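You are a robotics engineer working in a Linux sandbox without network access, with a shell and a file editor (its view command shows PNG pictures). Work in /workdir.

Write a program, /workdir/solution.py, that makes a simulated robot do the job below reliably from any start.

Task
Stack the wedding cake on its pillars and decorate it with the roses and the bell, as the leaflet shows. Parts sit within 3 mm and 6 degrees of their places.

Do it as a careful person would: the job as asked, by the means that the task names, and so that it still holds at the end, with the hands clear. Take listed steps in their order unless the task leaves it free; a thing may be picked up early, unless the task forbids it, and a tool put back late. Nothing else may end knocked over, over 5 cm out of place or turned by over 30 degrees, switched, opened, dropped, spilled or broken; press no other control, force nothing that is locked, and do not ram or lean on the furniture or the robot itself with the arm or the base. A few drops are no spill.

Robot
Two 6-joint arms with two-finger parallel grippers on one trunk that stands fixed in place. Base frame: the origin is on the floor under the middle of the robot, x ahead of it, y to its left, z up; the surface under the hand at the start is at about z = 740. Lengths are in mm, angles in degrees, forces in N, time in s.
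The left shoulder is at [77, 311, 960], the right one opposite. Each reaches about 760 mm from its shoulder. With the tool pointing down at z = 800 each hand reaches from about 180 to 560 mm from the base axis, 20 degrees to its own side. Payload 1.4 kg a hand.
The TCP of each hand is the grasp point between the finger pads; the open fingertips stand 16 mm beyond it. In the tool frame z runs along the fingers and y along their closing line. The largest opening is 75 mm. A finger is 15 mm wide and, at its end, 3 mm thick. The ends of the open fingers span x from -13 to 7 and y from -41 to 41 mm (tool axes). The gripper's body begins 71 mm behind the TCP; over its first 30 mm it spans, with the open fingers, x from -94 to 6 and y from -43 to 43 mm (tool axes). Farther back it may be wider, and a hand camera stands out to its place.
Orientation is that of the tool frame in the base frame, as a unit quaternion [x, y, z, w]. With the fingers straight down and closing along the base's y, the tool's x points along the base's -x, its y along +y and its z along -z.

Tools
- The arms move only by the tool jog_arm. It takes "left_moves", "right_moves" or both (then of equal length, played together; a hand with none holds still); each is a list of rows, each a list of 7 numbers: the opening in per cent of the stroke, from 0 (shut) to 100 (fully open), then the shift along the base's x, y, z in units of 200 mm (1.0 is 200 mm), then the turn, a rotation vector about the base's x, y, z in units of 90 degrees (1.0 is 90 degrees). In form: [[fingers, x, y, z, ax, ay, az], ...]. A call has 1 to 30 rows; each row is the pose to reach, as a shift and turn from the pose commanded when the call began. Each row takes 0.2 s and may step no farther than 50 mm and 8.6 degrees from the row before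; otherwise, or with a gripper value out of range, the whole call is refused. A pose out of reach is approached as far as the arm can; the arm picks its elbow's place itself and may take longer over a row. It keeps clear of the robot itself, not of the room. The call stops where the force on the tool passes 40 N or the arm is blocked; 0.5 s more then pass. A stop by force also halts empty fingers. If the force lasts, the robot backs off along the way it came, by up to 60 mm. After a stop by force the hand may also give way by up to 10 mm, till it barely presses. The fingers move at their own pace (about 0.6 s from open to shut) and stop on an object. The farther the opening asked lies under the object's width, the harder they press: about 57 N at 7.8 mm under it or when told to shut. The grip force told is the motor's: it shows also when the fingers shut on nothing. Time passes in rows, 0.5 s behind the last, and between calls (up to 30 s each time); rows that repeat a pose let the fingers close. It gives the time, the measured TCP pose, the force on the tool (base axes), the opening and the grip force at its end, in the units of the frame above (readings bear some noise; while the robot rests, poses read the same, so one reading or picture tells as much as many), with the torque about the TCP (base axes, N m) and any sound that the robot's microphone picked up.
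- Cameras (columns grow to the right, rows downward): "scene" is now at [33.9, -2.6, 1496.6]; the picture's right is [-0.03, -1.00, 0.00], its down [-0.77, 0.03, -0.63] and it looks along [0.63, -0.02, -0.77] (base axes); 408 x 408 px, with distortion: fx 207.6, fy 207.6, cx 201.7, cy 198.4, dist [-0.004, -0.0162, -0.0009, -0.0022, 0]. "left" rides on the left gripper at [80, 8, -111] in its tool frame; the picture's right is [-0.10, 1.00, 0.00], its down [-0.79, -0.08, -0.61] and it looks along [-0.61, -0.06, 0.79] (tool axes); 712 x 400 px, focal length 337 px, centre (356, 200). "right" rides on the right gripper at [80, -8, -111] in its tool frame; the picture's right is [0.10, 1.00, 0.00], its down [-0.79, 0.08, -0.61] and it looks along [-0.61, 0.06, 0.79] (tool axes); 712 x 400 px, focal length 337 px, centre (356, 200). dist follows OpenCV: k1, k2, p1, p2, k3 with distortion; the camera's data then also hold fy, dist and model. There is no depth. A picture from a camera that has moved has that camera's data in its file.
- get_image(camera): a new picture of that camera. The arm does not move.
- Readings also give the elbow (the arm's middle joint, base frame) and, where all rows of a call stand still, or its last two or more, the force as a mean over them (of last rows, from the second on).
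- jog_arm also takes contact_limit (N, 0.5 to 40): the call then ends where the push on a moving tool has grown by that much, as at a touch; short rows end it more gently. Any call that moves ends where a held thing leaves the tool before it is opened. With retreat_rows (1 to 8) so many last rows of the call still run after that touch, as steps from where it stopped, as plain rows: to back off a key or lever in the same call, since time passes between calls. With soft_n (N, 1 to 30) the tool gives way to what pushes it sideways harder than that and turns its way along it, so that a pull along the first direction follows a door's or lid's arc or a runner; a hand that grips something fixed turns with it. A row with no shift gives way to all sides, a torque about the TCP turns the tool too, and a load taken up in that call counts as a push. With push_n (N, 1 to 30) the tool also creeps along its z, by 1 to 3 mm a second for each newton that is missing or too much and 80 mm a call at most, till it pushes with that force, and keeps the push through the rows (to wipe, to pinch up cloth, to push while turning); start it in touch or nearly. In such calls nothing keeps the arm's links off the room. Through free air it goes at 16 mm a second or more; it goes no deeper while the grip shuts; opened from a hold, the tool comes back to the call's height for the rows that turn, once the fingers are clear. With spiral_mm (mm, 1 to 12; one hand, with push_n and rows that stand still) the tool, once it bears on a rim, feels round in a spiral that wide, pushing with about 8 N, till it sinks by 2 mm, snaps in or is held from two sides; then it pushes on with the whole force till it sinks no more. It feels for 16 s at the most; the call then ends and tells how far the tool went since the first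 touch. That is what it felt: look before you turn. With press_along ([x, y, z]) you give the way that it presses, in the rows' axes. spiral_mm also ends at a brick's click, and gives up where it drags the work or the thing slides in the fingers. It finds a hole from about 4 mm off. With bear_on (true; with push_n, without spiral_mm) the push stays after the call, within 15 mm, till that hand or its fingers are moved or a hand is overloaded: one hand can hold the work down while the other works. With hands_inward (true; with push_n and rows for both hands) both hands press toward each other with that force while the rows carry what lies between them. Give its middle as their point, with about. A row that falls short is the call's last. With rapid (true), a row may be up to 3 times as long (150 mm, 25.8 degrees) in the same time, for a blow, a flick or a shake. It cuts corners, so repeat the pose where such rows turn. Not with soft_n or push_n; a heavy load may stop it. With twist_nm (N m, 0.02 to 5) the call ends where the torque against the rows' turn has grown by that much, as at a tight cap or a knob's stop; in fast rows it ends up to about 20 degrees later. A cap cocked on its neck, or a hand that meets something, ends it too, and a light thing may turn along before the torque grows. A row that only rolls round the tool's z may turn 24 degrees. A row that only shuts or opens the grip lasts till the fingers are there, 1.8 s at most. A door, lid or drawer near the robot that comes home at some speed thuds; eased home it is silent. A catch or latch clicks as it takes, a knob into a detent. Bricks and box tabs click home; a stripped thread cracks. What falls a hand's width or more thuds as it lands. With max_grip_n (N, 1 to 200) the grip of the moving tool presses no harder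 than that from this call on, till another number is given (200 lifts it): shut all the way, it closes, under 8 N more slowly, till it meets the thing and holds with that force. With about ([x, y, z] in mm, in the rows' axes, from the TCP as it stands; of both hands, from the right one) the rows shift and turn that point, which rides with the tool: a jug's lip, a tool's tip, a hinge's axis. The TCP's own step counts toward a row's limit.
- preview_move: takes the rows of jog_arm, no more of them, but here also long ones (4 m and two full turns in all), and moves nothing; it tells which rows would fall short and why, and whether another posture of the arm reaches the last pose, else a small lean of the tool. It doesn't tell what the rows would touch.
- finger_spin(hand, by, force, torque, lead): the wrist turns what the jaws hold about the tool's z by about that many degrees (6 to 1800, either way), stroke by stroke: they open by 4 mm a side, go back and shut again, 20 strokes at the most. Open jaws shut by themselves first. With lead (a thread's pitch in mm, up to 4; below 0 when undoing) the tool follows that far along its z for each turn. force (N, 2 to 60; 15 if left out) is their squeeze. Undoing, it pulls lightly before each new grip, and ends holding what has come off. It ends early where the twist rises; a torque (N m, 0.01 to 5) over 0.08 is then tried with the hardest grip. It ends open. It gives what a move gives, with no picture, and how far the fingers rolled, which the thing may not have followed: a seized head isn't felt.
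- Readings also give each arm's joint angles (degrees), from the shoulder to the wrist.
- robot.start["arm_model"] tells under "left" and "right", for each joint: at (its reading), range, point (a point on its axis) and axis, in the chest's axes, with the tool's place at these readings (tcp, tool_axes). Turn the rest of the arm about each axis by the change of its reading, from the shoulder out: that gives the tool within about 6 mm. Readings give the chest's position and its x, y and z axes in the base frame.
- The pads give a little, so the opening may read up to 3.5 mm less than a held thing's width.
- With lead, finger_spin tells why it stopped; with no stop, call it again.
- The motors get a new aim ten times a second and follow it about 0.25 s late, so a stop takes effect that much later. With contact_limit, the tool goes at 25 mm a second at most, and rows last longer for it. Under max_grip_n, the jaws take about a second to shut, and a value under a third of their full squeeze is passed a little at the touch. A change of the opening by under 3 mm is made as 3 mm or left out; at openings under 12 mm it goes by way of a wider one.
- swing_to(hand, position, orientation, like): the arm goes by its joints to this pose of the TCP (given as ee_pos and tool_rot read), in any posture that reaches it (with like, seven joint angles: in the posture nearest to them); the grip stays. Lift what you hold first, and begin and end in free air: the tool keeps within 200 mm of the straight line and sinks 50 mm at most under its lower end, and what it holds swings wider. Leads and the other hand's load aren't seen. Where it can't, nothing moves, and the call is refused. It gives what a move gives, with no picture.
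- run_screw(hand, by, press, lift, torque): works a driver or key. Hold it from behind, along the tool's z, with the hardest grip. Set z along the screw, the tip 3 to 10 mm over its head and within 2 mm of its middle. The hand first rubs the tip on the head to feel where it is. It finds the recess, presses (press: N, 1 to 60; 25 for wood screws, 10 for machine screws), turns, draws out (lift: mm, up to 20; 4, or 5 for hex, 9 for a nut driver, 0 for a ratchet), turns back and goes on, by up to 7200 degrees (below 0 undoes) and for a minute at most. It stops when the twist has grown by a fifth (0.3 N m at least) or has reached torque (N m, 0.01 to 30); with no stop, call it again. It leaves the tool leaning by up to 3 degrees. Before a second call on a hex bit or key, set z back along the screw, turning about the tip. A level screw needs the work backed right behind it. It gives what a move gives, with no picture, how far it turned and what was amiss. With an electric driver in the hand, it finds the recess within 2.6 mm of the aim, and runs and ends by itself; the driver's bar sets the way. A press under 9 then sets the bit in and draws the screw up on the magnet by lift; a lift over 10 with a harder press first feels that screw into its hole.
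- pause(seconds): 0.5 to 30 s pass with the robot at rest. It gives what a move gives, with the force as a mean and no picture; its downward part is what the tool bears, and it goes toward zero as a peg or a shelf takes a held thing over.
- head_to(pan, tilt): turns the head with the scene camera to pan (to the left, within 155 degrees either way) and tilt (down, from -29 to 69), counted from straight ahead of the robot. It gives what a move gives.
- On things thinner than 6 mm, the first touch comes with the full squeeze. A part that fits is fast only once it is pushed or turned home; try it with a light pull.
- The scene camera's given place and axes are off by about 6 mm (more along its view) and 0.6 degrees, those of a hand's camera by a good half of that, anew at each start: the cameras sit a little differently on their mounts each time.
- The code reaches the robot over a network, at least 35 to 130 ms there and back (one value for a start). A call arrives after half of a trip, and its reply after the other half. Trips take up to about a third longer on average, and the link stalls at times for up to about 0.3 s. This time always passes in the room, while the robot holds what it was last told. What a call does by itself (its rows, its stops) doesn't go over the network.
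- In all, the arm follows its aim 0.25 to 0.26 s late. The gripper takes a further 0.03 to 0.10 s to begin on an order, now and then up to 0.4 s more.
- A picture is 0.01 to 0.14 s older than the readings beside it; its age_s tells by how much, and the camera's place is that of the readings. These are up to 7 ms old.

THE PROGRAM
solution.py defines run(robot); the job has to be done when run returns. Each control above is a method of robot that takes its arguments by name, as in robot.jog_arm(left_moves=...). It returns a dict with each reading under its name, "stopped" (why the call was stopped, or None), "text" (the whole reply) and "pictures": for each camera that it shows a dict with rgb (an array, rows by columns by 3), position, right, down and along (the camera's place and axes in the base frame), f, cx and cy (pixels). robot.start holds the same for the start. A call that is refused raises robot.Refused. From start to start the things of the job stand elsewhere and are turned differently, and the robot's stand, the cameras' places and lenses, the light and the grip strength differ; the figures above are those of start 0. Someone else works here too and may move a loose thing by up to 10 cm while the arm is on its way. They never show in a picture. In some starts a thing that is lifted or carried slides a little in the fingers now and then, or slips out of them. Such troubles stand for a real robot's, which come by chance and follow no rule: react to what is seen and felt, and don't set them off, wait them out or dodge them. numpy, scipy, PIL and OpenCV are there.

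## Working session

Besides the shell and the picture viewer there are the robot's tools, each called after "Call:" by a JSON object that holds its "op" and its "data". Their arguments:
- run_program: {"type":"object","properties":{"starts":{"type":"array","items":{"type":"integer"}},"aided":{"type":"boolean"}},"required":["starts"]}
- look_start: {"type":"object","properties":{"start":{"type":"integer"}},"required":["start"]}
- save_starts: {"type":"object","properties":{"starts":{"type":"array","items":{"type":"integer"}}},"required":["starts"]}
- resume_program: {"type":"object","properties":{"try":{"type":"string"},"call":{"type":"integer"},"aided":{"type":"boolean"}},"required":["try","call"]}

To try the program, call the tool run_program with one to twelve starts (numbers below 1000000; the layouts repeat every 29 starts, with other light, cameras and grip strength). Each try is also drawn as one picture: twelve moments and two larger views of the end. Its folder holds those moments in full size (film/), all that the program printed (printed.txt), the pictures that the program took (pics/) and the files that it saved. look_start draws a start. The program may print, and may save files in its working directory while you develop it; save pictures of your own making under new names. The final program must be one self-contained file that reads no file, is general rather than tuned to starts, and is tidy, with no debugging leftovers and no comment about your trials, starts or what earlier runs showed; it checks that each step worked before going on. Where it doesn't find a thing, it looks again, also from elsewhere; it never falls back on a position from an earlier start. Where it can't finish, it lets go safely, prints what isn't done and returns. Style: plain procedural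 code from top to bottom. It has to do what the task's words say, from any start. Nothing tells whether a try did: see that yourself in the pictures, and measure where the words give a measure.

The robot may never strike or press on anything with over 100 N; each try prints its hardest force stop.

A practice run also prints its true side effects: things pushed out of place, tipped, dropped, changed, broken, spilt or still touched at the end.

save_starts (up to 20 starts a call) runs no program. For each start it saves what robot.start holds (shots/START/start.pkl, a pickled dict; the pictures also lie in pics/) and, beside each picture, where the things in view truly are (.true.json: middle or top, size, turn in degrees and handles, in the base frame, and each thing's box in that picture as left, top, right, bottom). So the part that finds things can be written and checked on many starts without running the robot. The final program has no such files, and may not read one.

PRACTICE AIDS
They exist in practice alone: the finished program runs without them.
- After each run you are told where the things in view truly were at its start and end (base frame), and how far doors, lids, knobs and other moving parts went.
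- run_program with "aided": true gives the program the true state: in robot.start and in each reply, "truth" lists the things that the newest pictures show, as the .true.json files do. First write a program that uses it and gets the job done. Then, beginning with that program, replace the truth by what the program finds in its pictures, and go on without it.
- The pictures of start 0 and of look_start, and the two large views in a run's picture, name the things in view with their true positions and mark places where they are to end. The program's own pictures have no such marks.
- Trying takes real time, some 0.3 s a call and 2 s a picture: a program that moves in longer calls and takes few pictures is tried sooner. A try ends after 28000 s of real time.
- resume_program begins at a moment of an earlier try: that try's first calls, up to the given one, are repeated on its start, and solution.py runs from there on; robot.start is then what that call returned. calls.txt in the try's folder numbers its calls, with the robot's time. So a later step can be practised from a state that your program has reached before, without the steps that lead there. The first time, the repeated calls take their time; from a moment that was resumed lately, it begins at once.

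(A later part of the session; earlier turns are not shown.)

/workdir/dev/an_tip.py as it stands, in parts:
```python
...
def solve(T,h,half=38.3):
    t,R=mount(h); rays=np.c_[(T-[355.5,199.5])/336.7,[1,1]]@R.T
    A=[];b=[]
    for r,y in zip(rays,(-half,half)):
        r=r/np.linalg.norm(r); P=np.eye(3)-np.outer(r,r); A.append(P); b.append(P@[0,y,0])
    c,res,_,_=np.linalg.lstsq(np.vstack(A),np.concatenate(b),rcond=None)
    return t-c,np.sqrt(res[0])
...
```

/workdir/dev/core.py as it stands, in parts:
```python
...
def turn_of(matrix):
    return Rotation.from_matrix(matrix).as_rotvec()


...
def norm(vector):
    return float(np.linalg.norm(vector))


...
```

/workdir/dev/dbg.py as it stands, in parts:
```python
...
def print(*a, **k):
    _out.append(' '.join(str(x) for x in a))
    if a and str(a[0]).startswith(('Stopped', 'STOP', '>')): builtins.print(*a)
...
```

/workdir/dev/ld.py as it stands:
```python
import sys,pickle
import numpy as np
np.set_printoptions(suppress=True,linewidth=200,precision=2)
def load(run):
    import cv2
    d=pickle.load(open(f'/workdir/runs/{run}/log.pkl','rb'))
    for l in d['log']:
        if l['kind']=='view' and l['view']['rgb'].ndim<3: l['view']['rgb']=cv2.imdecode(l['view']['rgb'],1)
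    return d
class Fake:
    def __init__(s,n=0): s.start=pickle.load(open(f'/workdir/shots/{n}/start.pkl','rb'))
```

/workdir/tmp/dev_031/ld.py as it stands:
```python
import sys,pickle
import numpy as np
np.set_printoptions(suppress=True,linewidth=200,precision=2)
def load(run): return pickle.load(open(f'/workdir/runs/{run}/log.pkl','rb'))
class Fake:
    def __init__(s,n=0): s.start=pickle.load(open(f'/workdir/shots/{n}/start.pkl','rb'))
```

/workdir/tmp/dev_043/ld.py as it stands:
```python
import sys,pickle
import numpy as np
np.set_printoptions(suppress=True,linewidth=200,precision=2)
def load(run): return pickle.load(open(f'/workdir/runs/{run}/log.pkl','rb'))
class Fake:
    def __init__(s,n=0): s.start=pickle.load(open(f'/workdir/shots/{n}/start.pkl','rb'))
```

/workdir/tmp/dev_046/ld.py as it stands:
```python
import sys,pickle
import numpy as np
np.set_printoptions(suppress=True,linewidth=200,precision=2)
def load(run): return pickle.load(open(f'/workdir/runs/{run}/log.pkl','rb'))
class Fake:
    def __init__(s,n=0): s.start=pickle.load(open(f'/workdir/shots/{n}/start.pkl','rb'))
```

Call:
{"op": "run_program", "data": {"starts": [35,34,38,46,41,33,37,43]}}

```text
start 35: the program ran to its end; ended at 963 s after 461 calls; force stops 0; side effects: none; picture: runs/048_start35/film.png
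truly, at the start (base frame, mm): bottom tier middle [387.0, -44.0, 778.0], turned -98.0 degrees; middle tier middle [428.0, 225.0, 773.0], turned -65.0 degrees; top tier middle [348.0, -274.0, 768.0], turned -73.0 degrees; bell topper middle [469.0, -437.0, 778.0], turned -96.0 degrees; tall pillar middle [620.0, 266.0, 793.0], turned -63.0 degrees; short pillar middle [572.0, 242.0, 788.0], turned -63.0 degrees; tall pillar middle [643.0, 220.0, 793.0], turned -63.0 degrees; short pillar middle [595.0, 195.0, 788.0], turned -63.0 degrees; tall pillar middle [666.0, 173.0, 793.0], turned -63.0 degrees; short pillar middle [618.0, 149.0, 788.0], turned -63.0 degrees; tall pillar middle [690.0, 127.0, 793.0], turned -63.0 degrees; short pillar middle [641.0, 102.0, 788.0], turned -63.0 degrees; rose pick middle [542.0, -325.0, 770.0], turned -96.0 degrees; rose pick middle [475.0, -378.0, 770.0], turned -96.0 degrees; rose pick middle [489.0, -258.0, 770.0], turned -96.0 degrees; rose pick middle [535.0, -384.0, 770.0], turned -96.0 degrees
truly, at the end (base frame, mm): bottom tier middle [387.0, -44.0, 778.0], turned -98.0 degrees; middle tier middle [388.0, -44.0, 888.0], turned -9.0 degrees; top tier middle [389.0, -43.0, 967.0], turned -99.0 degrees; bell topper middle [389.0, -43.0, 1003.0], turned -39.0 degrees; short pillar middle [371.0, -19.0, 919.0], turned -92.0 degrees; tall pillar middle [351.0, -71.0, 820.0], turned -113.0 degrees; short pillar middle [365.0, -61.0, 919.0], turned -103.0 degrees; short pillar middle [413.0, -26.0, 919.0], turned -92.0 degrees; tall pillar middle [415.0, -81.0, 820.0], turned -80.0 degrees; short pillar middle [407.0, -68.0, 919.0], turned -91.0 degrees; rose pick middle [385.0, 36.0, 817.0], turned -59.0 degrees; rose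 pick middle [326.0, -95.0, 817.0], turned -47.0 degrees; rose pick middle [308.0, -54.0, 817.0], turned -105.0 degrees; rose pick middle [315.0, -11.0, 817.0], turned -61.0 degrees; rose pick middle [343.0, 23.0, 817.0], turned 44.0 degrees; rose pick middle [362.0, -120.0, 817.0], turned -75.0 degrees

start 34: the program ran to its end; ended at 988 s after 464 calls; force stops 0; side effects: none; picture: runs/048_start34/film.png
truly, at the start (base frame, mm): bottom tier middle [386.0, -51.0, 778.0], turned -79.0 degrees; middle tier middle [430.0, 194.0, 773.0], turned -81.0 degrees; top tier middle [307.0, -264.0, 768.0], turned -79.0 degrees; bell topper middle [484.0, -436.0, 778.0], turned -90.0 degrees; tall pillar middle [629.0, 248.0, 793.0], turned -77.0 degrees; short pillar middle [576.0, 235.0, 788.0], turned -77.0 degrees; tall pillar middle [641.0, 197.0, 793.0], turned -77.0 degrees; short pillar middle [588.0, 185.0, 788.0], turned -77.0 degrees; tall pillar middle [653.0, 146.0, 793.0], turned -77.0 degrees; short pillar middle [600.0, 134.0, 788.0], turned -77.0 degrees; tall pillar middle [664.0, 96.0, 793.0], turned -77.0 degrees; short pillar middle [612.0, 83.0, 788.0], turned -77.0 degrees; rose pick middle [545.0, -316.0, 770.0], turned -90.0 degrees; rose pick middle [484.0, -376.0, 770.0], turned -90.0 degrees; rose pick middle [485.0, -256.0, 770.0], turned -90.0 degrees; rose pick middle [544.0, -376.0, 770.0], turned -90.0 degrees
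truly, at the end (base frame, mm): bottom tier middle [386.0, -51.0, 778.0], turned -79.0 degrees; middle tier middle [386.0, -51.0, 888.0], turned -80.0 degrees; top tier middle [436.0, -41.0, 958.0], turned -80.0 degrees; bell topper middle [484.0, -436.0, 778.0], turned -90.0 degrees; tall pillar middle [348.0, -25.0, 820.0], turned -124.0 degrees; short pillar middle [362.0, -33.0, 919.0], turned -131.0 degrees; short pillar middle [404.0, -26.0, 920.0], turned -119.0 degrees; tall pillar middle [361.0, -88.0, 820.0], turned -94.0 degrees; short pillar middle [370.0, -76.0, 919.0], turned -94.0 degrees; tall pillar middle [425.0, -77.0, 820.0], turned -119.0 degrees; short pillar middle [410.0, -67.0, 920.0], turned -101.0 degrees; rose pick middle [357.0, 23.0, 817.0], turned -41.0 degrees; rose pick middle [344.0, -120.0, 817.0], turned -23.0 degrees; rose pick middle [315.0, -88.0, 817.0], turned -81.0 degrees; rose pick middle [306.0, -44.0, 817.0], turned 24.0 degrees; rose pick middle [322.0, -3.0, 817.0], turned -95.0 degrees
> moved bottom [387.94 -43.4  816.06] [423.45 -51.48]
> moved middle [391.11 -42.61 920.68] [423.45 -51.48]
> moved top [ 314.71 -260.11  796.  ] [ 313.38 -343.51]
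> moved bottom [423.45 -51.48 816.06] [388.83 -43.6 ]
> moved middle [432.31 -33.03 919.15] [388.83 -43.6 ]
> moved top [455.03 -33.13 993.17] [388.83 -43.6 ]
> moved top [392.07 -13.53 993.2 ] [388.83 -43.6 ]
Stopped, as the top tier is not to be seen. Not done: top tier, bell.

start 38: the program ran to its end; ended at 990 s after 474 calls; force stops 0; side effects: none; picture: runs/048_start38/film.png
truly, at the start (base frame, mm): bottom tier middle [393.0, -56.0, 778.0], turned -100.0 degrees; middle tier middle [348.0, 203.0, 773.0], turned -86.0 degrees; top tier middle [353.0, -261.0, 768.0], turned -86.0 degrees; bell topper middle [501.0, -448.0, 778.0], turned -86.0 degrees; tall pillar middle [536.0, 306.0, 793.0], turned -75.0 degrees; short pillar middle [484.0, 292.0, 788.0], turned -75.0 degrees; tall pillar middle [550.0, 256.0, 793.0], turned -75.0 degrees; short pillar middle [498.0, 242.0, 788.0], turned -75.0 degrees; tall pillar middle [564.0, 206.0, 793.0], turned -75.0 degrees; short pillar middle [511.0, 192.0, 788.0], turned -75.0 degrees; tall pillar middle [577.0, 156.0, 793.0], turned -75.0 degrees; short pillar middle [525.0, 142.0, 788.0], turned -75.0 degrees; rose pick middle [552.0, -324.0, 770.0], turned -86.0 degrees; rose pick middle [497.0, -389.0, 770.0], turned -86.0 degrees; rose pick middle [487.0, -269.0, 770.0], turned -86.0 degrees; rose pick middle [556.0, -384.0, 770.0], turned -86.0 degrees
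truly, at the end (base frame, mm): bottom tier middle [393.0, -56.0, 778.0], turned -100.0 degrees; middle tier middle [394.0, -56.0, 888.0], turned -101.0 degrees; top tier middle [394.0, -56.0, 967.0], turned -101.0 degrees; bell topper middle [394.0, -55.0, 1003.0], turned -32.0 degrees; short pillar middle [377.0, -31.0, 919.0], turned -106.0 degrees; tall pillar middle [356.0, -82.0, 820.0], turned -122.0 degrees; short pillar middle [369.0, -73.0, 919.0], turned -118.0 degrees; short pillar middle [419.0, -39.0, 919.0], turned -113.0 degrees; tall pillar middle [420.0, -94.0, 820.0], turned -112.0 degrees; short pillar middle [411.0, -80.0, 919.0], turned -104.0 degrees; rose pick middle [393.0, 24.0, 817.0], turned -51.0 degrees; rose pick middle [330.0, -106.0, 817.0], turned -40.0 degrees; rose pick middle [313.0, -65.0, 817.0], turned -95.0 degrees; rose pick middle [321.0, -22.0, 817.0], turned -42.0 degrees; rose pick middle [351.0, 11.0, 817.0], turned 40.0 degrees; rose pick middle [366.0, -131.0, 817.0], turned -49.0 degrees

start 46: the program ran to its end; ended at 1008 s after 467 calls; force stops 0; side effects: none; picture: runs/048_start46/film.png
truly, at the start (base frame, mm): bottom tier middle [471.0, -52.0, 778.0], turned -103.0 degrees; middle tier middle [398.0, 191.0, 773.0], turned -91.0 degrees; top tier middle [313.0, -268.0, 768.0], turned -93.0 degrees; bell topper middle [462.0, -458.0, 778.0], turned -95.0 degrees; tall pillar middle [652.0, 292.0, 793.0], turned -102.0 degrees; short pillar middle [599.0, 304.0, 788.0], turned -102.0 degrees; tall pillar middle [641.0, 241.0, 793.0], turned -102.0 degrees; short pillar middle [588.0, 253.0, 788.0], turned -102.0 degrees; tall pillar middle [630.0, 191.0, 793.0], turned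 -102.0 degrees; short pillar middle [577.0, 202.0, 788.0], turned -102.0 degrees; tall pillar middle [619.0, 140.0, 793.0], turned -102.0 degrees; short pillar middle [566.0, 151.0, 788.0], turned -102.0 degrees; rose pick middle [532.0, -343.0, 770.0], turned -95.0 degrees; rose pick middle [467.0, -398.0, 770.0], turned -95.0 degrees; rose pick middle [527.0, -403.0, 770.0], turned -95.0 degrees; rose pick middle [473.0, -338.0, 770.0], turned -95.0 degrees
truly, at the end (base frame, mm): bottom tier middle [471.0, -52.0, 778.0], turned -103.0 degrees; middle tier middle [472.0, -53.0, 888.0], turned -104.0 degrees; top tier middle [472.0, -53.0, 967.0], turned -104.0 degrees; bell topper middle [472.0, -53.0, 1003.0], turned -42.0 degrees; tall pillar middle [496.0, -92.0, 820.0], turned -170.0 degrees; short pillar middle [487.0, -78.0, 919.0], turned -149.0 degrees; short pillar middle [498.0, -37.0, 919.0], turned -137.0 degrees; tall pillar middle [448.0, -13.0, 820.0], turned -118.0 degrees; short pillar middle [457.0, -27.0, 919.0], turned -133.0 degrees; tall pillar middle [433.0, -76.0, 820.0], turned -119.0 degrees; short pillar middle [447.0, -68.0, 919.0], turned -130.0 degrees; rose pick middle [476.0, 28.0, 817.0], turned -64.0 degrees; rose pick middle [406.0, -99.0, 817.0], turned -50.0 degrees; rose pick middle [391.0, -57.0, 817.0], turned -110.0 degrees; rose pick middle [402.0, -14.0, 817.0], turned -62.0 degrees; rose pick middle [433.0, 17.0, 817.0], turned -130.0 degrees

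start 41: the program ran to its end; ended at 960 s after 467 calls; force stops 0; side effects: none; picture: runs/048_start41/film.png
truly, at the start (base frame, mm): bottom tier middle [430.0, -57.0, 778.0], turned -84.0 degrees; middle tier middle [365.0, 235.0, 773.0], turned -77.0 degrees; top tier middle [296.0, -253.0, 768.0], turned -89.0 degrees; bell topper middle [495.0, -422.0, 778.0], turned -77.0 degrees; tall pillar middle [617.0, 284.0, 793.0], turned -107.0 degrees; short pillar middle [566.0, 300.0, 788.0], turned -107.0 degrees; tall pillar middle [602.0, 234.0, 793.0], turned -107.0 degrees; short pillar middle [550.0, 251.0, 788.0], turned -107.0 degrees; tall pillar middle [586.0, 185.0, 793.0], turned -107.0 degrees; short pillar middle [535.0, 201.0, 788.0], turned -107.0 degrees; tall pillar middle [571.0, 135.0, 793.0], turned -107.0 degrees; short pillar middle [519.0, 151.0, 788.0], turned -107.0 degrees; rose pick middle [482.0, -363.0, 770.0], turned -77.0 degrees; rose pick middle [455.0, -246.0, 770.0], turned -77.0 degrees; rose pick middle [514.0, -233.0, 770.0], turned -77.0 degrees; rose pick middle [469.0, -305.0, 770.0], turned -77.0 degrees
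truly, at the end (base frame, mm): bottom tier middle [430.0, -57.0, 778.0], turned -84.0 degrees; middle tier middle [431.0, -57.0, 888.0], turned -85.0 degrees; top tier middle [431.0, -57.0, 967.0], turned -84.0 degrees; bell topper middle [430.0, -57.0, 1003.0], turned -28.0 degrees; tall pillar middle [466.0, -86.0, 820.0], turned -171.0 degrees; short pillar middle [454.0, -76.0, 919.0], turned -150.0 degrees; tall pillar middle [402.0, -92.0, 820.0], turned -124.0 degrees; short pillar middle [412.0, -80.0, 919.0], turned -149.0 degrees; short pillar middle [450.0, -34.0, 919.0], turned -136.0 degrees; tall pillar middle [394.0, -28.0, 820.0], turned -128.0 degrees; short pillar middle [408.0, -38.0, 919.0], turned -133.0 degrees; rose pick middle [408.0, 19.0, 817.0], turned -35.0 degrees; rose pick middle [384.0, -123.0, 817.0], turned -16.0 degrees; rose pick middle [356.0, -88.0, 817.0], turned -73.0 degrees; rose pick middle [351.0, -44.0, 817.0], turned -31.0 degrees; rose pick middle [370.0, -4.0, 817.0], turned -138.0 degrees

start 33: the program ran to its end; ended at 1014 s after 460 calls; force stops 0; side effects: none; picture: runs/048_start33/film.png
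truly, at the start (base frame, mm): bottom tier middle [469.0, -54.0, 778.0], turned -102.0 degrees; middle tier middle [364.0, 216.0, 773.0], turned -78.0 degrees; top tier middle [339.0, -287.0, 768.0], turned -91.0 degrees; bell topper middle [474.0, -428.0, 778.0], turned -81.0 degrees; tall pillar middle [575.0, 303.0, 793.0], turned -53.0 degrees; short pillar middle [532.0, 270.0, 788.0], turned -53.0 degrees; tall pillar middle [606.0, 262.0, 793.0], turned -53.0 degrees; short pillar middle [563.0, 229.0, 788.0], turned -53.0 degrees; tall pillar middle [637.0, 220.0, 793.0], turned -53.0 degrees; short pillar middle [594.0, 188.0, 788.0], turned -53.0 degrees; tall pillar middle [669.0, 179.0, 793.0], turned -53.0 degrees; rose pick middle [515.0, -300.0, 770.0], turned -81.0 degrees; rose pick middle [465.0, -369.0, 770.0], turned -81.0 degrees; rose pick middle [447.0, -250.0, 770.0], turned -81.0 degrees; rose pick middle [524.0, -360.0, 770.0], turned -81.0 degrees; rose pick middle [456.0, -309.0, 770.0], turned -81.0 degrees
truly, at the end (base frame, mm): bottom tier middle [469.0, -54.0, 778.0], turned -102.0 degrees; middle tier middle [470.0, -54.0, 888.0], turned -102.0 degrees; top tier middle [469.0, -54.0, 967.0], turned -103.0 degrees; bell topper middle [468.0, -54.0, 1003.0], turned -32.0 degrees; tall pillar middle [445.0, -15.0, 820.0], turned -87.0 degrees; short pillar middle [454.0, -29.0, 919.0], turned -89.0 degrees; tall pillar middle [431.0, -79.0, 820.0], turned -92.0 degrees; short pillar middle [444.0, -70.0, 919.0], turned -89.0 degrees; short pillar middle [495.0, -38.0, 919.0], turned -76.0 degrees; tall pillar middle [494.0, -93.0, 820.0], turned -64.0 degrees; short pillar middle [485.0, -79.0, 919.0], turned -81.0 degrees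; rose pick middle [472.0, 25.0, 817.0], turned -55.0 degrees; rose pick middle [404.0, -101.0, 817.0], turned -42.0 degrees; rose pick middle [389.0, -60.0, 817.0], turned -100.0 degrees; rose pick middle [399.0, -17.0, 817.0], turned -58.0 degrees; rose pick middle [429.0, 15.0, 817.0], turned -1.0 degrees

start 37: the program ran to its end; ended at 620 s after 313 calls; force stops 0; side effects: none; picture: runs/048_start37/film.png
truly, at the start (base frame, mm): bottom tier middle [432.0, -62.0, 778.0], turned -93.0 degrees; middle tier middle [344.0, 213.0, 773.0], turned -120.0 degrees; top tier middle [322.0, -265.0, 768.0], turned -113.0 degrees; bell topper middle [446.0, -430.0, 778.0], turned -108.0 degrees; tall pillar middle [538.0, 286.0, 793.0], turned -81.0 degrees; short pillar middle [484.0, 278.0, 788.0], turned -81.0 degrees; tall pillar middle [545.0, 234.0, 793.0], turned -81.0 degrees; short pillar middle [492.0, 226.0, 788.0], turned -81.0 degrees; tall pillar middle [553.0, 183.0, 793.0], turned -81.0 degrees; short pillar middle [500.0, 175.0, 788.0], turned -81.0 degrees; tall pillar middle [561.0, 132.0, 793.0], turned -81.0 degrees; short pillar middle [508.0, 123.0, 788.0], turned -81.0 degrees; rose pick middle [539.0, -334.0, 770.0], turned -108.0 degrees; rose pick middle [464.0, -373.0, 770.0], turned -108.0 degrees; rose pick middle [500.0, -258.0, 770.0], turned -108.0 degrees; rose pick middle [521.0, -391.0, 770.0], turned -108.0 degrees
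truly, at the end (base frame, mm): bottom tier middle [432.0, -62.0, 778.0], turned -93.0 degrees; middle tier middle [347.0, 213.0, 773.0], turned -124.0 degrees; top tier middle [322.0, -265.0, 768.0], turned -113.0 degrees; bell topper middle [445.0, -430.0, 778.0], turned -108.0 degrees; tall pillar middle [400.0, -29.0, 820.0], turned -125.0 degrees; short pillar middle [484.0, 278.0, 788.0], turned -81.0 degrees; tall pillar middle [397.0, -93.0, 820.0], turned -98.0 degrees; short pillar middle [492.0, 226.0, 788.0], turned -81.0 degrees; tall pillar middle [465.0, -31.0, 820.0], turned -78.0 degrees; short pillar middle [500.0, 175.0, 788.0], turned -81.0 degrees; tall pillar middle [462.0, -96.0, 820.0], turned -76.0 degrees; short pillar middle [508.0, 124.0, 788.0], turned -81.0 degrees; rose pick middle [421.0, 18.0, 817.0], turned -62.0 degrees; rose pick middle [376.0, -119.0, 817.0], turned -54.0 degrees; rose pick middle [354.0, -80.0, 817.0], turned -108.0 degrees; rose pick middle [356.0, -37.0, 817.0], turned -66.0 degrees
STOP stopped in row 8 (right hand): the arm was blocked (hand on something outside); the commanded pose is now the measured one
STOP stopped in row 4 (right hand): the arm was blocked (hand on something outside); the commanded pose is now the measured one
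Stopped, as the hands were stopped: stopped in row 4 (right hand): the arm was blocked (hand on something outside); the commanded pose is now the measured one. Not done: middle tier, short pillars, top tier, bell.

start 43: the program ran to its end; ended at 1012 s after 481 calls; force stops 0; side effects: none; picture: runs/048_start43/film.png
truly, at the start (base frame, mm): bottom tier middle [453.0, -48.0, 778.0], turned -92.0 degrees; middle tier middle [325.0, 206.0, 773.0], turned -88.0 degrees; top tier middle [311.0, -254.0, 768.0], turned -76.0 degrees; bell topper middle [524.0, -428.0, 778.0], turned -93.0 degrees; tall pillar middle [558.0, 279.0, 793.0], turned -100.0 degrees; short pillar middle [505.0, 288.0, 788.0], turned -100.0 degrees; tall pillar middle [549.0, 228.0, 793.0], turned -100.0 degrees; short pillar middle [496.0, 237.0, 788.0], turned -100.0 degrees; tall pillar middle [540.0, 177.0, 793.0], turned -100.0 degrees; short pillar middle [487.0, 186.0, 788.0], turned -100.0 degrees; tall pillar middle [532.0, 125.0, 793.0], turned -100.0 degrees; short pillar middle [478.0, 135.0, 788.0], turned -100.0 degrees; rose pick middle [590.0, -312.0, 770.0], turned -93.0 degrees; rose pick middle [527.0, -368.0, 770.0], turned -93.0 degrees; rose pick middle [533.0, -249.0, 770.0], turned -93.0 degrees; rose pick middle [587.0, -372.0, 770.0], turned -93.0 degrees
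truly, at the end (base frame, mm): bottom tier middle [453.0, -48.0, 778.0], turned -92.0 degrees; middle tier middle [454.0, -48.0, 888.0], turned -91.0 degrees; top tier middle [455.0, -47.0, 967.0], turned -91.0 degrees; bell topper middle [455.0, -47.0, 1003.0], turned -44.0 degrees; short pillar middle [477.0, -27.0, 919.0], turned -137.0 degrees; tall pillar middle [422.0, -15.0, 820.0], turned -133.0 degrees; short pillar middle [434.0, -26.0, 919.0], turned -132.0 degrees; tall pillar middle [420.0, -80.0, 820.0], turned -159.0 degrees; short pillar middle [433.0, -68.0, 919.0], turned -128.0 degrees; tall pillar middle [486.0, -81.0, 820.0], turned -83.0 degrees; short pillar middle [475.0, -69.0, 919.0], turned -117.0 degrees; rose pick middle [442.0, 30.0, 817.0], turned -50.0 degrees; rose pick middle [398.0, -106.0, 817.0], turned -41.0 degrees; rose pick middle [376.0, -68.0, 817.0], turned -98.0 degrees; rose pick middle [377.0, -24.0, 817.0], turned -42.0 degrees; rose pick middle [402.0, 13.0, 817.0], turned -116.0 degrees
```

```bash
cd /workdir; awk '/MARK roses/{p=1} p' runs/048_start34/dbg.txt | grep -v -e '  stand' -e took -e held -e '  rest' -e '  start' | cut -c1-190; echo; awk '/MARK roses/{p=1} p' runs/048_start37/dbg.txt | cut -c1-190
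```

```text
MARK roses 277
find middle [0, 1, 2, 3] [425.37 206.5  804.42] 10.7
find middle [0, 1, 2, 3] [425.2  206.12 803.58] 10.6
find middle [0, 1, 2, 3] [425.84 203.82 805.29] 10.7
find middle [0, 1, 2, 3] [425.43 203.42 805.53] 10.6
cradle (np.float64(4.0), array([-90.,  42.]), np.float64(1.9217421826526078), np.float64(10.0))
hover True [array([423.16, 207.88, 801.69]), array([425.83, 203.58, 806.15])]
  bear [-1.   0.7 -1.2] [-0.6  0.5  0.5] gap 8.8 lag [3, 5]
  bear [0.7 0.8 2.1] [-0.3  0.   0.9] gap 8.5 lag [4, 6]
  bear [0.3 0.8 1.5] [ 0.5 -0.2 -0.4] gap 2.3 lag [5, 5]
  bear [0.3 1.7 1.5] [ 0.2  0.4 -0.4] gap 0.0 lag [21, 31]
  bear [2.5 0.1 3.6] [ 0.4 -0.5 -0.8] gap -0.3 lag [19, 48]
  bear [3.9 0.8 2.3] [ 0.6 -0.6 -1.2] gap -0.2 lag [20, 50]
  bear [0.5 0.2 0.6] [-0.8  0.3 -0.6] gap -0.4 lag [22, 42]
  bear [ 0.8 -2.6  2.2] [ 0.9 -0.9 -0.6] gap -0.0 lag [24, 31]
  rings 0.122 [ 1.59 -0.67 -0.52 -0.26]
  rings 0.124 [-1.11  2.73  0.87 -0.1 ]
  bear [-1.1  0.4 -2.4] [-0.4  0.3  1.7] gap 0.4 lag [22, 33]
  bear [ 0.3 -0.  -0.6] [-0.5  0.3  0.7] gap 0.3 lag [24, 32]
  bear [ 1.3 -0.1  1.3] [ 0.6 -0.4 -0.1] gap 0.8 lag [22, 32]
  bear [ 0.1 -0.1 -0.4] [-0.   0.2 -0.2] gap 0.6 lag [23, 33]
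  bear [ 0.2 -0.6  2.5] [ 0.6 -0.2 -0.1] gap 0.2 lag [21, 31]
  bear [-0.  -0.3  0.8] [ 0.4 -0.2 -0. ] gap 0.5 lag [16, 20]
  bear [-1.8  0.1 -1.7] [0.3 0.1 0.2] gap 1.5 lag [3, 2]
  bear [-2.5  0.5 -2.4] [-0.2  0.4 -0.4] gap 11.8 lag [3, 2]
  bear [-2.6 -0.2 -3. ] [ 0.2  0.5 -0.7] gap 12.9 lag [4, 4]
find middle [0, 1, 2, 3] [390.43 -42.18 919.93] 11.5
find middle [0, 1, 2, 3] [390.42 -42.45 919.7 ] 11.4
middle on [  2.48   0.95 103.64] -1.0476124193466294
MARK middle 316
plan short pillar 1 room 2.5 hold 22 pitch 30 [-20]
  check 0.44 [ 0.03 -0.24  0.  ] False
plan short pillar 2 room 2.5 hold 22 pitch 27 [-15]
  check 0.44 [ 0.57 -0.95  0.  ] False
plan short pillar 0 room 2.5 hold 22 pitch 24 [-11]
  check 0.40 [ 0.37 -0.22  0.  ] False
plan short pillar 3 room 2.5 hold 22 pitch 21 [-5]
  check 0.43 [ 0.09 -0.36  0.  ] False
MARK shorts 410
find top [0] [ 314.71 -260.11  796.  ] 0.0
find top False [ 314.71 -260.11  796.  ] 0.0
survey {'bottom': array([421.12, -55.71]), 'top': array([ 311.05, -347.73])}
> moved bottom [387.94 -43.4  816.06] [423.45 -51.48]
> moved middle [391.11 -42.61 920.68] [423.45 -51.48]
> moved top [ 314.71 -260.11  796.  ] [ 313.38 -343.51]
find top [0] [ 321.59 -349.52  796.01] 0.0
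find top [0] [ 321.01 -349.21  796.  ] 0.0
top up 40 55.4 0.51 [ 1.54  2.81 -1.27] 11.3 [0.97 0.27]
  rings 0.075 [ 7.97 16.92  0.33 -0.61]
  top 0.52 [ 0.12 -0.26  0.65] -0.4 rel [   5.8  -106.55   30.77] 55.4
  rings 0.051 [0.   1.92 0.   1.28]
  top 0.51 [0.18 0.05 0.83] 0.0 rel [ 0.52 -2.58 20.09] 55.4
  rings 0.081 [ 0.9  -0.38 -1.86 -0.76]
  top 0.49 [ 0.36 -0.02  0.61] -0.3 rel [0.   0.01 4.37] 55.4
find top [0] [455.03 -33.13 993.17] 11.5
find top False [455.03 -33.13 993.17] 11.5
survey {'bottom': array([386.5 , -47.82])}
> moved bottom [423.45 -51.48 816.06] [388.83 -43.6 ]
> moved middle [432.31 -33.03 919.15] [388.83 -43.6 ]
> moved top [455.03 -33.13 993.17] [388.83 -43.6 ]
find top False [388.83 -43.6  993.17] 11.5
survey {'bottom': array([386.5 , -47.82])}
find top [0] [392.07 -13.53 993.2 ] 11.5
find top False [392.07 -13.53 993.2 ] 11.5
survey {'bottom': array([386.5 , -47.82])}
> moved top [392.07 -13.53 993.2 ] [388.83 -43.6 ]
find top False [388.83 -43.6  993.2 ] 11.5
survey {'bottom': array([386.5 , -47.82])}
Stopped, as the top tier is not to be seen. Not done: top tier, bell.
MARK stopped 462

MARK roses 290
find middle [0, 1, 2, 3] [364.05 198.32 804.42] -33.6
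find middle [0, 1, 2, 3] [364.62 197.84 803.69] -33.6
find middle [0, 1, 2, 3] [364.04 201.38 806.92] -33.8
find middle [0, 1, 2, 3] [363.68 200.93 807.27] -33.9
cradle (np.float64(8.0), array([-90.,  74.]), np.float64(28.05691488735127), np.float64(10.0))
hover True [array([362.79, 197.92, 804.41]), array([364.28, 200.74, 809.06])]
  bear [ 0.7  2.6 -2.4] [-0.8  0.1  0.5] gap 9.2 lag [3, 5]
  bear [ 0.   0.5 -0.6] [ 0.2 -0.1  0.4] gap 9.7 lag [2, 4]
  bear [ 1.  -0.6 -0.7] [ 0.7 -0.1  0.8] gap 2.3 lag [3, 3]
  bear [-0.1  0.5  0.1] [-0.   0.2 -0.1] gap 0.5 lag [17, 32]
STOP stopped in row 8 (right hand): the arm was blocked (hand on something outside); the commanded pose is now the measured one
STOP stopped in row 4 (right hand): the arm was blocked (hand on something outside); the commanded pose is now the measured one
Stopped, as the hands were stopped: stopped in row 4 (right hand): the arm was blocked (hand on something outside); the commanded pose is now the measured one. Not done: middle tier, short p
MARK stopped 310
```

View /workdir/runs/048_start34/film.png

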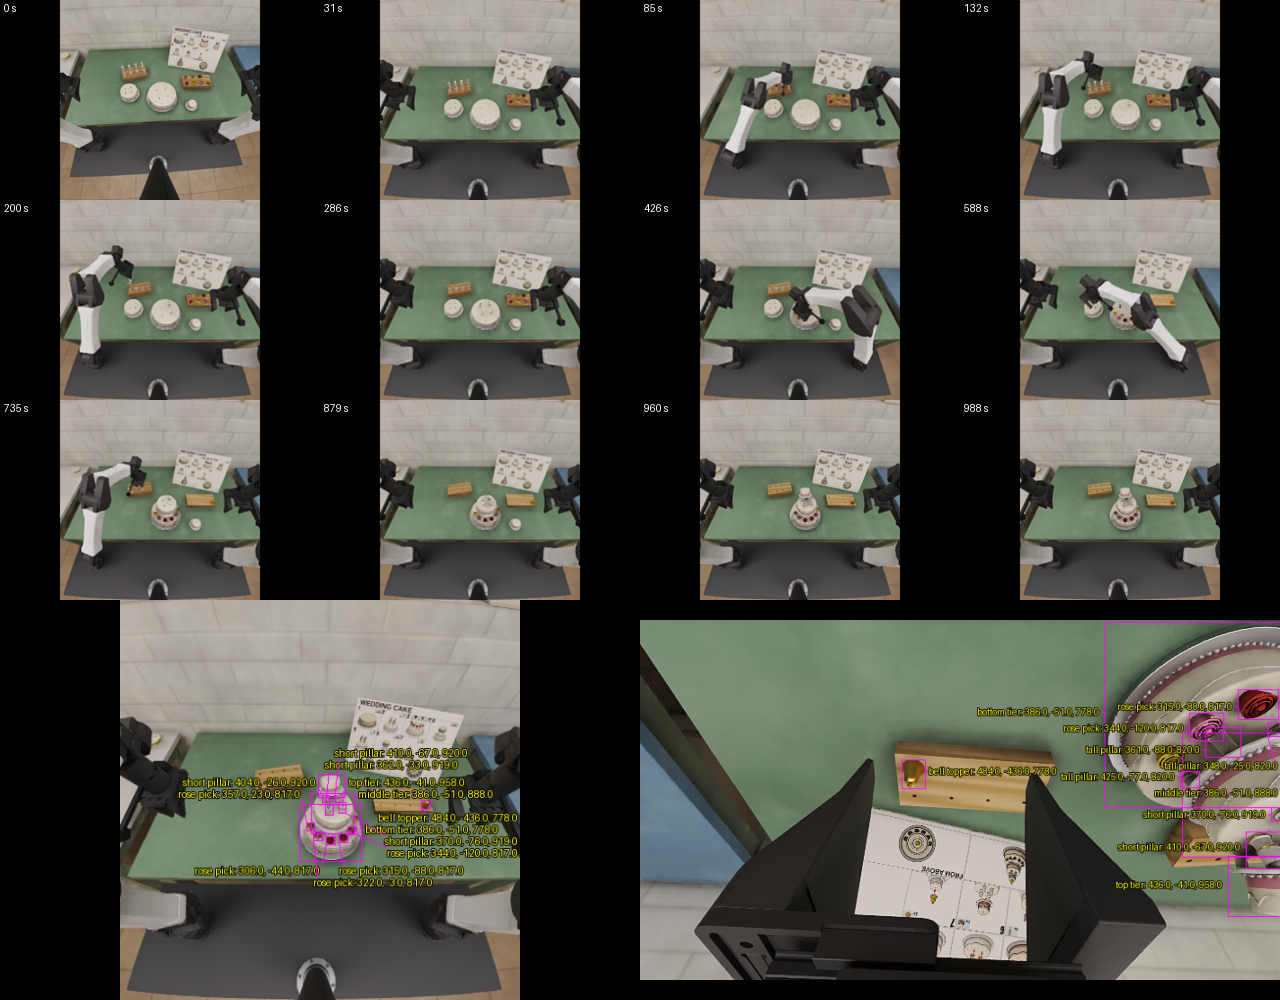

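```bash
cd /workdir; cat > tmp/a6.py <<'E'
exec(open('/workdir/tmp/w.py').read())
np.set_printoptions(suppress=True,precision=1,linewidth=200)
for run in ['048_start%d'%n for n in (37,35,34,38,46,41,33,43)]+['046_start11','046_start18']:
    try: d=load(run)
    except Exception as e: print(run,'no log'); continue
    c0=d['marks']['roses']['call']; c1=d['marks'].get('middle',d['marks'].get('stopped'))['call']
    P=[l for l in d['log'] if l['kind']=='play' and c0<l['call']<=c1 and l['side']=='right']
    P=[l for l in P if norm(l['aim'][0]-l['read'][0])>25 or l['stop']]
    print(run)
    for l in P[:5 if '37' in run else 4]:
        qa=solve(R,*l['aim'],l['q'],-9)
        print('   ',l['call'],'lag',l['aim'][0]-l['read'][0],round(norm(l['aim'][0]-l['read'][0])),'deg %.1f'%np.degrees(norm(turn_of(l['aim'][1]@l['read'][1].T))),'dq',None if qa is None else np.degrees(qa-l['q']),'q',np.degrees(l['q']).round(),'F',l['force'],l['stop'] and l['stop'][:18])
E
python3 tmp/a6.py; ls runs/048_start34/pics | grep scene
```

```text
048_start37
    307 lag [ 8.1 21.6 22. ] 32 deg 6.2 dq [ 0.3 -0.4 -0.9 -4.9 -0.7  0.6] q [ 58.  45. 102. -12.  77. -18.] F [-2.6 -5.9 -0.5] None
    308 lag [13.9 33.5 42.8] 56 deg 10.1 dq [ 0.4 -1.6 -1.4 -7.1 -0.9  0.3] q [ 58.  45. 102. -12.  77. -18.] F [-0.8 -0.8  0.9] stopped in row 8 (
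    309 lag [14.5 30.4 42. ] 54 deg 9.3 dq [ 0.2 -1.8 -1.5 -6.1 -0.7  0.5] q [ 58.  45. 103. -13.  77. -18.] F [ 0.1 -0.6 -0.4] stopped in row 4 (
048_start35
    295 lag [ 7.9 21.8 20.2] 31 deg 6.0 dq [ 0.3 -0.3 -0.9 -4.8 -0.8  0.2] q [57. 54. 85. -3. 95.  5.] F [-4.  -6.   1.4] None
    296 lag [13.6 29.7 38.1] 50 deg 9.0 dq [ 0.3 -1.4 -1.2 -6.3 -0.6  0.2] q [57. 54. 85. -4. 96.  5.] F [-3.4 -5.3 -2. ] None
    297 lag [11.9 28.6 41.5] 52 deg 8.8 dq [ 0.3 -2.  -1.  -5.8 -0.7  0. ] q [57. 53. 84. -1. 96.  5.] F [-0.3 -2.1 -2.7] None
    298 lag [ 8.  23.4 37.5] 45 deg 8.1 dq [ 0.3 -1.4 -1.4 -5.2 -1.  -0. ] q [57. 39. 76. 19. 95.  4.] F [-1.7 -4.5 -2.3] None
048_start34
    294 lag [10.  20.8 20.3] 31 deg 5.7 dq [ 0.2 -0.5 -1.1 -4.  -0.4  0.2] q [56. 52. 91. -4. 99. 12.] F [-1.8 -2.6 -0.4] None
    295 lag [16.3 29.1 34.6] 48 deg 8.8 dq [ 0.2 -1.3 -1.2 -6.3 -0.2  0. ] q [ 56.  52.  91.  -3. 100.  12.] F [-2.  -5.  -1.3] None
    296 lag [14.7 28.4 38.2] 50 deg 8.3 dq [ 0.2 -1.8 -1.5 -5.  -0.4  0.1] q [ 56.  50.  91.  -2. 100.  12.] F [-0.9 -1.3 -3.5] None
    297 lag [10.4 22.5 33.8] 42 deg 7.6 dq [ 0.3 -1.3 -1.5 -4.8 -0.4  0. ] q [56. 37. 81. 22. 99. 12.] F [-1.2 -2.1 -1.7] None
048_start38
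    308 lag [10.8 24.9 22.9] 35 deg 6.5 dq [ 0.3 -0.6 -1.3 -4.6 -0.6  0.1] q [ 57.  45. 104.  -8.  82.  -6.] F [-1.4 -4.3 -1.1] None
    309 lag [14.6 33.3 36.5] 52 deg 9.1 dq [ 0.4 -1.5 -1.6 -6.1 -0.7  0.3] q [ 57.  45. 103.  -8.  82.  -7.] F [-0.1 -1.4 -2.6] None
    310 lag [13.5 32.2 37.5] 51 deg 8.9 dq [ 0.4 -1.7 -1.6 -5.6 -0.8  0.3] q [ 57.  43. 103.  -6.  82.  -6.] F [-1.3 -3.8 -3. ] None
    311 lag [ 9.4 26.4 33.2] 43 deg 8.1 dq [ 0.6 -1.1 -1.6 -5.4 -0.5  0.3] q [56. 28. 94. 18. 81. -7.] F [-1.1 -3.6 -3. ] None
048_start46
    300 lag [ 7.2 23.  22.1] 33 deg 6.3 dq [ 0.5 -0.6 -0.7 -4.9 -1.3  0.3] q [ 52.  48.  97.  -6.  78. -17.] F [-2.  -5.3 -0.1] None
    301 lag [11.7 31.4 38.2] 51 deg 9.0 dq [ 0.6 -1.6 -1.3 -6.  -1.5  0.3] q [ 52.  47.  97.  -7.  78. -18.] F [ 1.1 -2.2 -2.1] None
    302 lag [ 9.5 31.5 38.8] 51 deg 9.0 dq [ 0.6 -1.7 -1.3 -5.7 -2.   0.3] q [ 51.  45.  96.  -5.  79. -18.] F [-0.9 -3.8 -3.9] None
    303 lag [ 5.1 26.3 36.2] 45 deg 8.1 dq [ 0.8 -1.3 -1.6 -4.9 -1.5  0.2] q [ 52.  33.  86.  18.  78. -17.] F [-0.4 -4.1 -2.8] None
048_start41
    293 lag [ 5.5 24.8 21.2] 33 deg 6.4 dq [ 0.5 -0.4 -1.  -4.7 -1.4  0.2] q [ 56.  52.  89.  -1.  79. -14.] F [-1.1 -1.9 -1.9] None
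    294 lag [11.  33.9 37.5] 52 deg 9.3 dq [ 0.6 -1.4 -1.5 -6.2 -1.4  0.1] q [ 56.  52.  89.  -2.  79. -14.] F [-0.1 -3.1 -1.4] None
    295 lag [ 8.9 32.6 40.5] 53 deg 8.7 dq [ 0.6 -1.8 -1.8 -4.9 -1.5  0.2] q [ 56.  50.  89.  -0.  79. -14.] F [-0.6 -4.  -2.3] None
    296 lag [ 4.6 26.7 34.7] 44 deg 8.1 dq [ 0.7 -1.2 -1.7 -4.9 -1.4 -0.1] q [ 56.  37.  79.  23.  79. -14.] F [-1.  -4.2 -2.7] None
048_start33
    293 lag [ 1.8 21.4 18.2] 28 deg 5.3 dq [ 0.7 -0.5 -1.  -3.3 -1.9  0.1] q [ 52.  50.  93.  -1.  69. -23.] F [ 0.3 -3.7 -1.6] None
    294 lag [ 6.4 30.5 32.4] 45 deg 8.1 dq [ 0.7 -1.3 -1.5 -4.8 -2.3  0. ] q [ 52.  50.  93.  -1.  70. -23.] F [-0.9 -4.1 -1.9] None
    295 lag [ 4.2 29.5 33.9] 45 deg 7.7 dq [ 0.8 -1.5 -1.6 -4.  -2.4  0. ] q [ 52.  48.  92.   1.  70. -23.] F [-0.5 -3.9 -3.2] None
    296 lag [-0.5 25.5 30.6] 40 deg 7.2 dq [ 1.1 -1.2 -1.5 -4.1 -1.9  0.1] q [ 52.  36.  82.  24.  69. -24.] F [ 0.2 -3.7 -1.5] None
048_start43
    307 lag [ 5.3 23.2 21.1] 32 deg 6.3 dq [ 0.6 -0.7 -0.6 -4.8 -1.4  0.2] q [ 55.  45. 102.  -6.  69. -22.] F [-2.  -5.9  0. ] None
    308 lag [ 8.8 30.5 34.7] 47 deg 8.4 dq [ 0.6 -1.5 -1.4 -5.3 -1.7  0.2] q [ 55.  45. 102.  -7.  69. -22.] F [ 1.5 -1.8 -3.3] None
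    309 lag [ 7.1 29.2 34.3] 46 deg 8.1 dq [ 0.6 -1.6 -1.4 -4.9 -1.8  0.1] q [ 55.  43. 102.  -5.  69. -22.] F [-0.2 -4.  -2.2] None
    310 lag [ 3.8 25.7 31.7] 41 deg 7.9 dq [ 0.7 -1.  -1.6 -5.  -1.8  0.1] q [ 55.  28.  93.  18.  69. -22.] F [-0.3 -4.9 -2.7] None
046_start11 no log
046_start18 no log
000_scene.json
000_scene.png
005_scene.json
005_scene.png
037_scene.json
037_scene.png
040_scene.json
040_scene.png
161_scene.json
161_scene.png
465_scene.json
465_scene.png
497_scene.json
497_scene.png
501_scene.json
501_scene.png
507_scene.json
507_scene.png
511_scene.json
511_scene.png
```

```bash
cd /workdir; ls dev tmp runs | head -150; wc -l dev/*.py
```

```text
dev:
an_back.py
an_cal.py
an_cal2.py
an_n.py
an_ramp.py
an_tip.py
cal.py
core.py
dbg.py
geo.py
ld.py
lib0.py
lib1.py
main.py
mk.sh
mont.py
parts.py
peg.py
scene.py
tier.py
top.py
views.py
vis.py
zoom.py

runs:
002_start1
003_start0
004_start1
004_start2
004_start29
004_start3
004_start30
004_start4
004_start5
004_start6
004_start7
004_start8
005_start0
005_start29
006_start0
007_start0
008_start0
009_start0
010_start0
011_start0
012_start0
013_start0
014_start0
015_start0
016_start0
017_start0
018_start0
019_start0
020_start0
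021_start0
022_start0
023_start0
024_start0
025_start0
026_start0
027_start0
028_start0
029_start0
030_start0
031_start0
031_start1
031_start2
031_start3
032_start0
033_start0
034_start0
035_start0
036_start0
037_start0
038_start2
039_start2
040_start2
041_start2
042_start2
043_start2
044_start1
044_start10
044_start3
044_start9
045_start3
046_start10
046_start11
046_start13
046_start17
046_start18
046_start9
047_start35
047_start39
048_start33
048_start34
048_start35
048_start37
048_start38
048_start41
048_start43
048_start46

tmp:
a.py
a.txt
a1.py
a2.py
a3.py
a4.py
a5.py
a6.py
all.png
b.py
b.txt
cr.py
dev_031
dev_043
dev_046
e1.py
ed.py
fp.py
k0.txt
k1.txt
kin.py
m.png
m1.png
m2.png
p1.py
p2.py
s0.png
t1.py
t10.py
t11.py
t12.py
t13.py
t14.py
t2.py
t3.py
t4.py
t5.py
t6.py
t7.py
t8.py
t9.py
views.pkl
w.py
z.py
   34 dev/an_back.py
   67 dev/an_cal.py
   39 dev/an_cal2.py
   22 dev/an_n.py
   12 dev/an_ramp.py
   42 dev/an_tip.py
   50 dev/cal.py
  351 dev/core.py
   74 dev/dbg.py
   42 dev/geo.py
   11 dev/ld.py
   32 dev/lib0.py
   73 dev/lib1.py
   66 dev/main.py
   14 dev/mont.py
  185 dev/parts.py
  388 dev/peg.py
   54 dev/scene.py
  163 dev/tier.py
  133 dev/top.py
   15 dev/views.py
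   43 dev/vis.py
   13 dev/zoom.py
 1923 total
```

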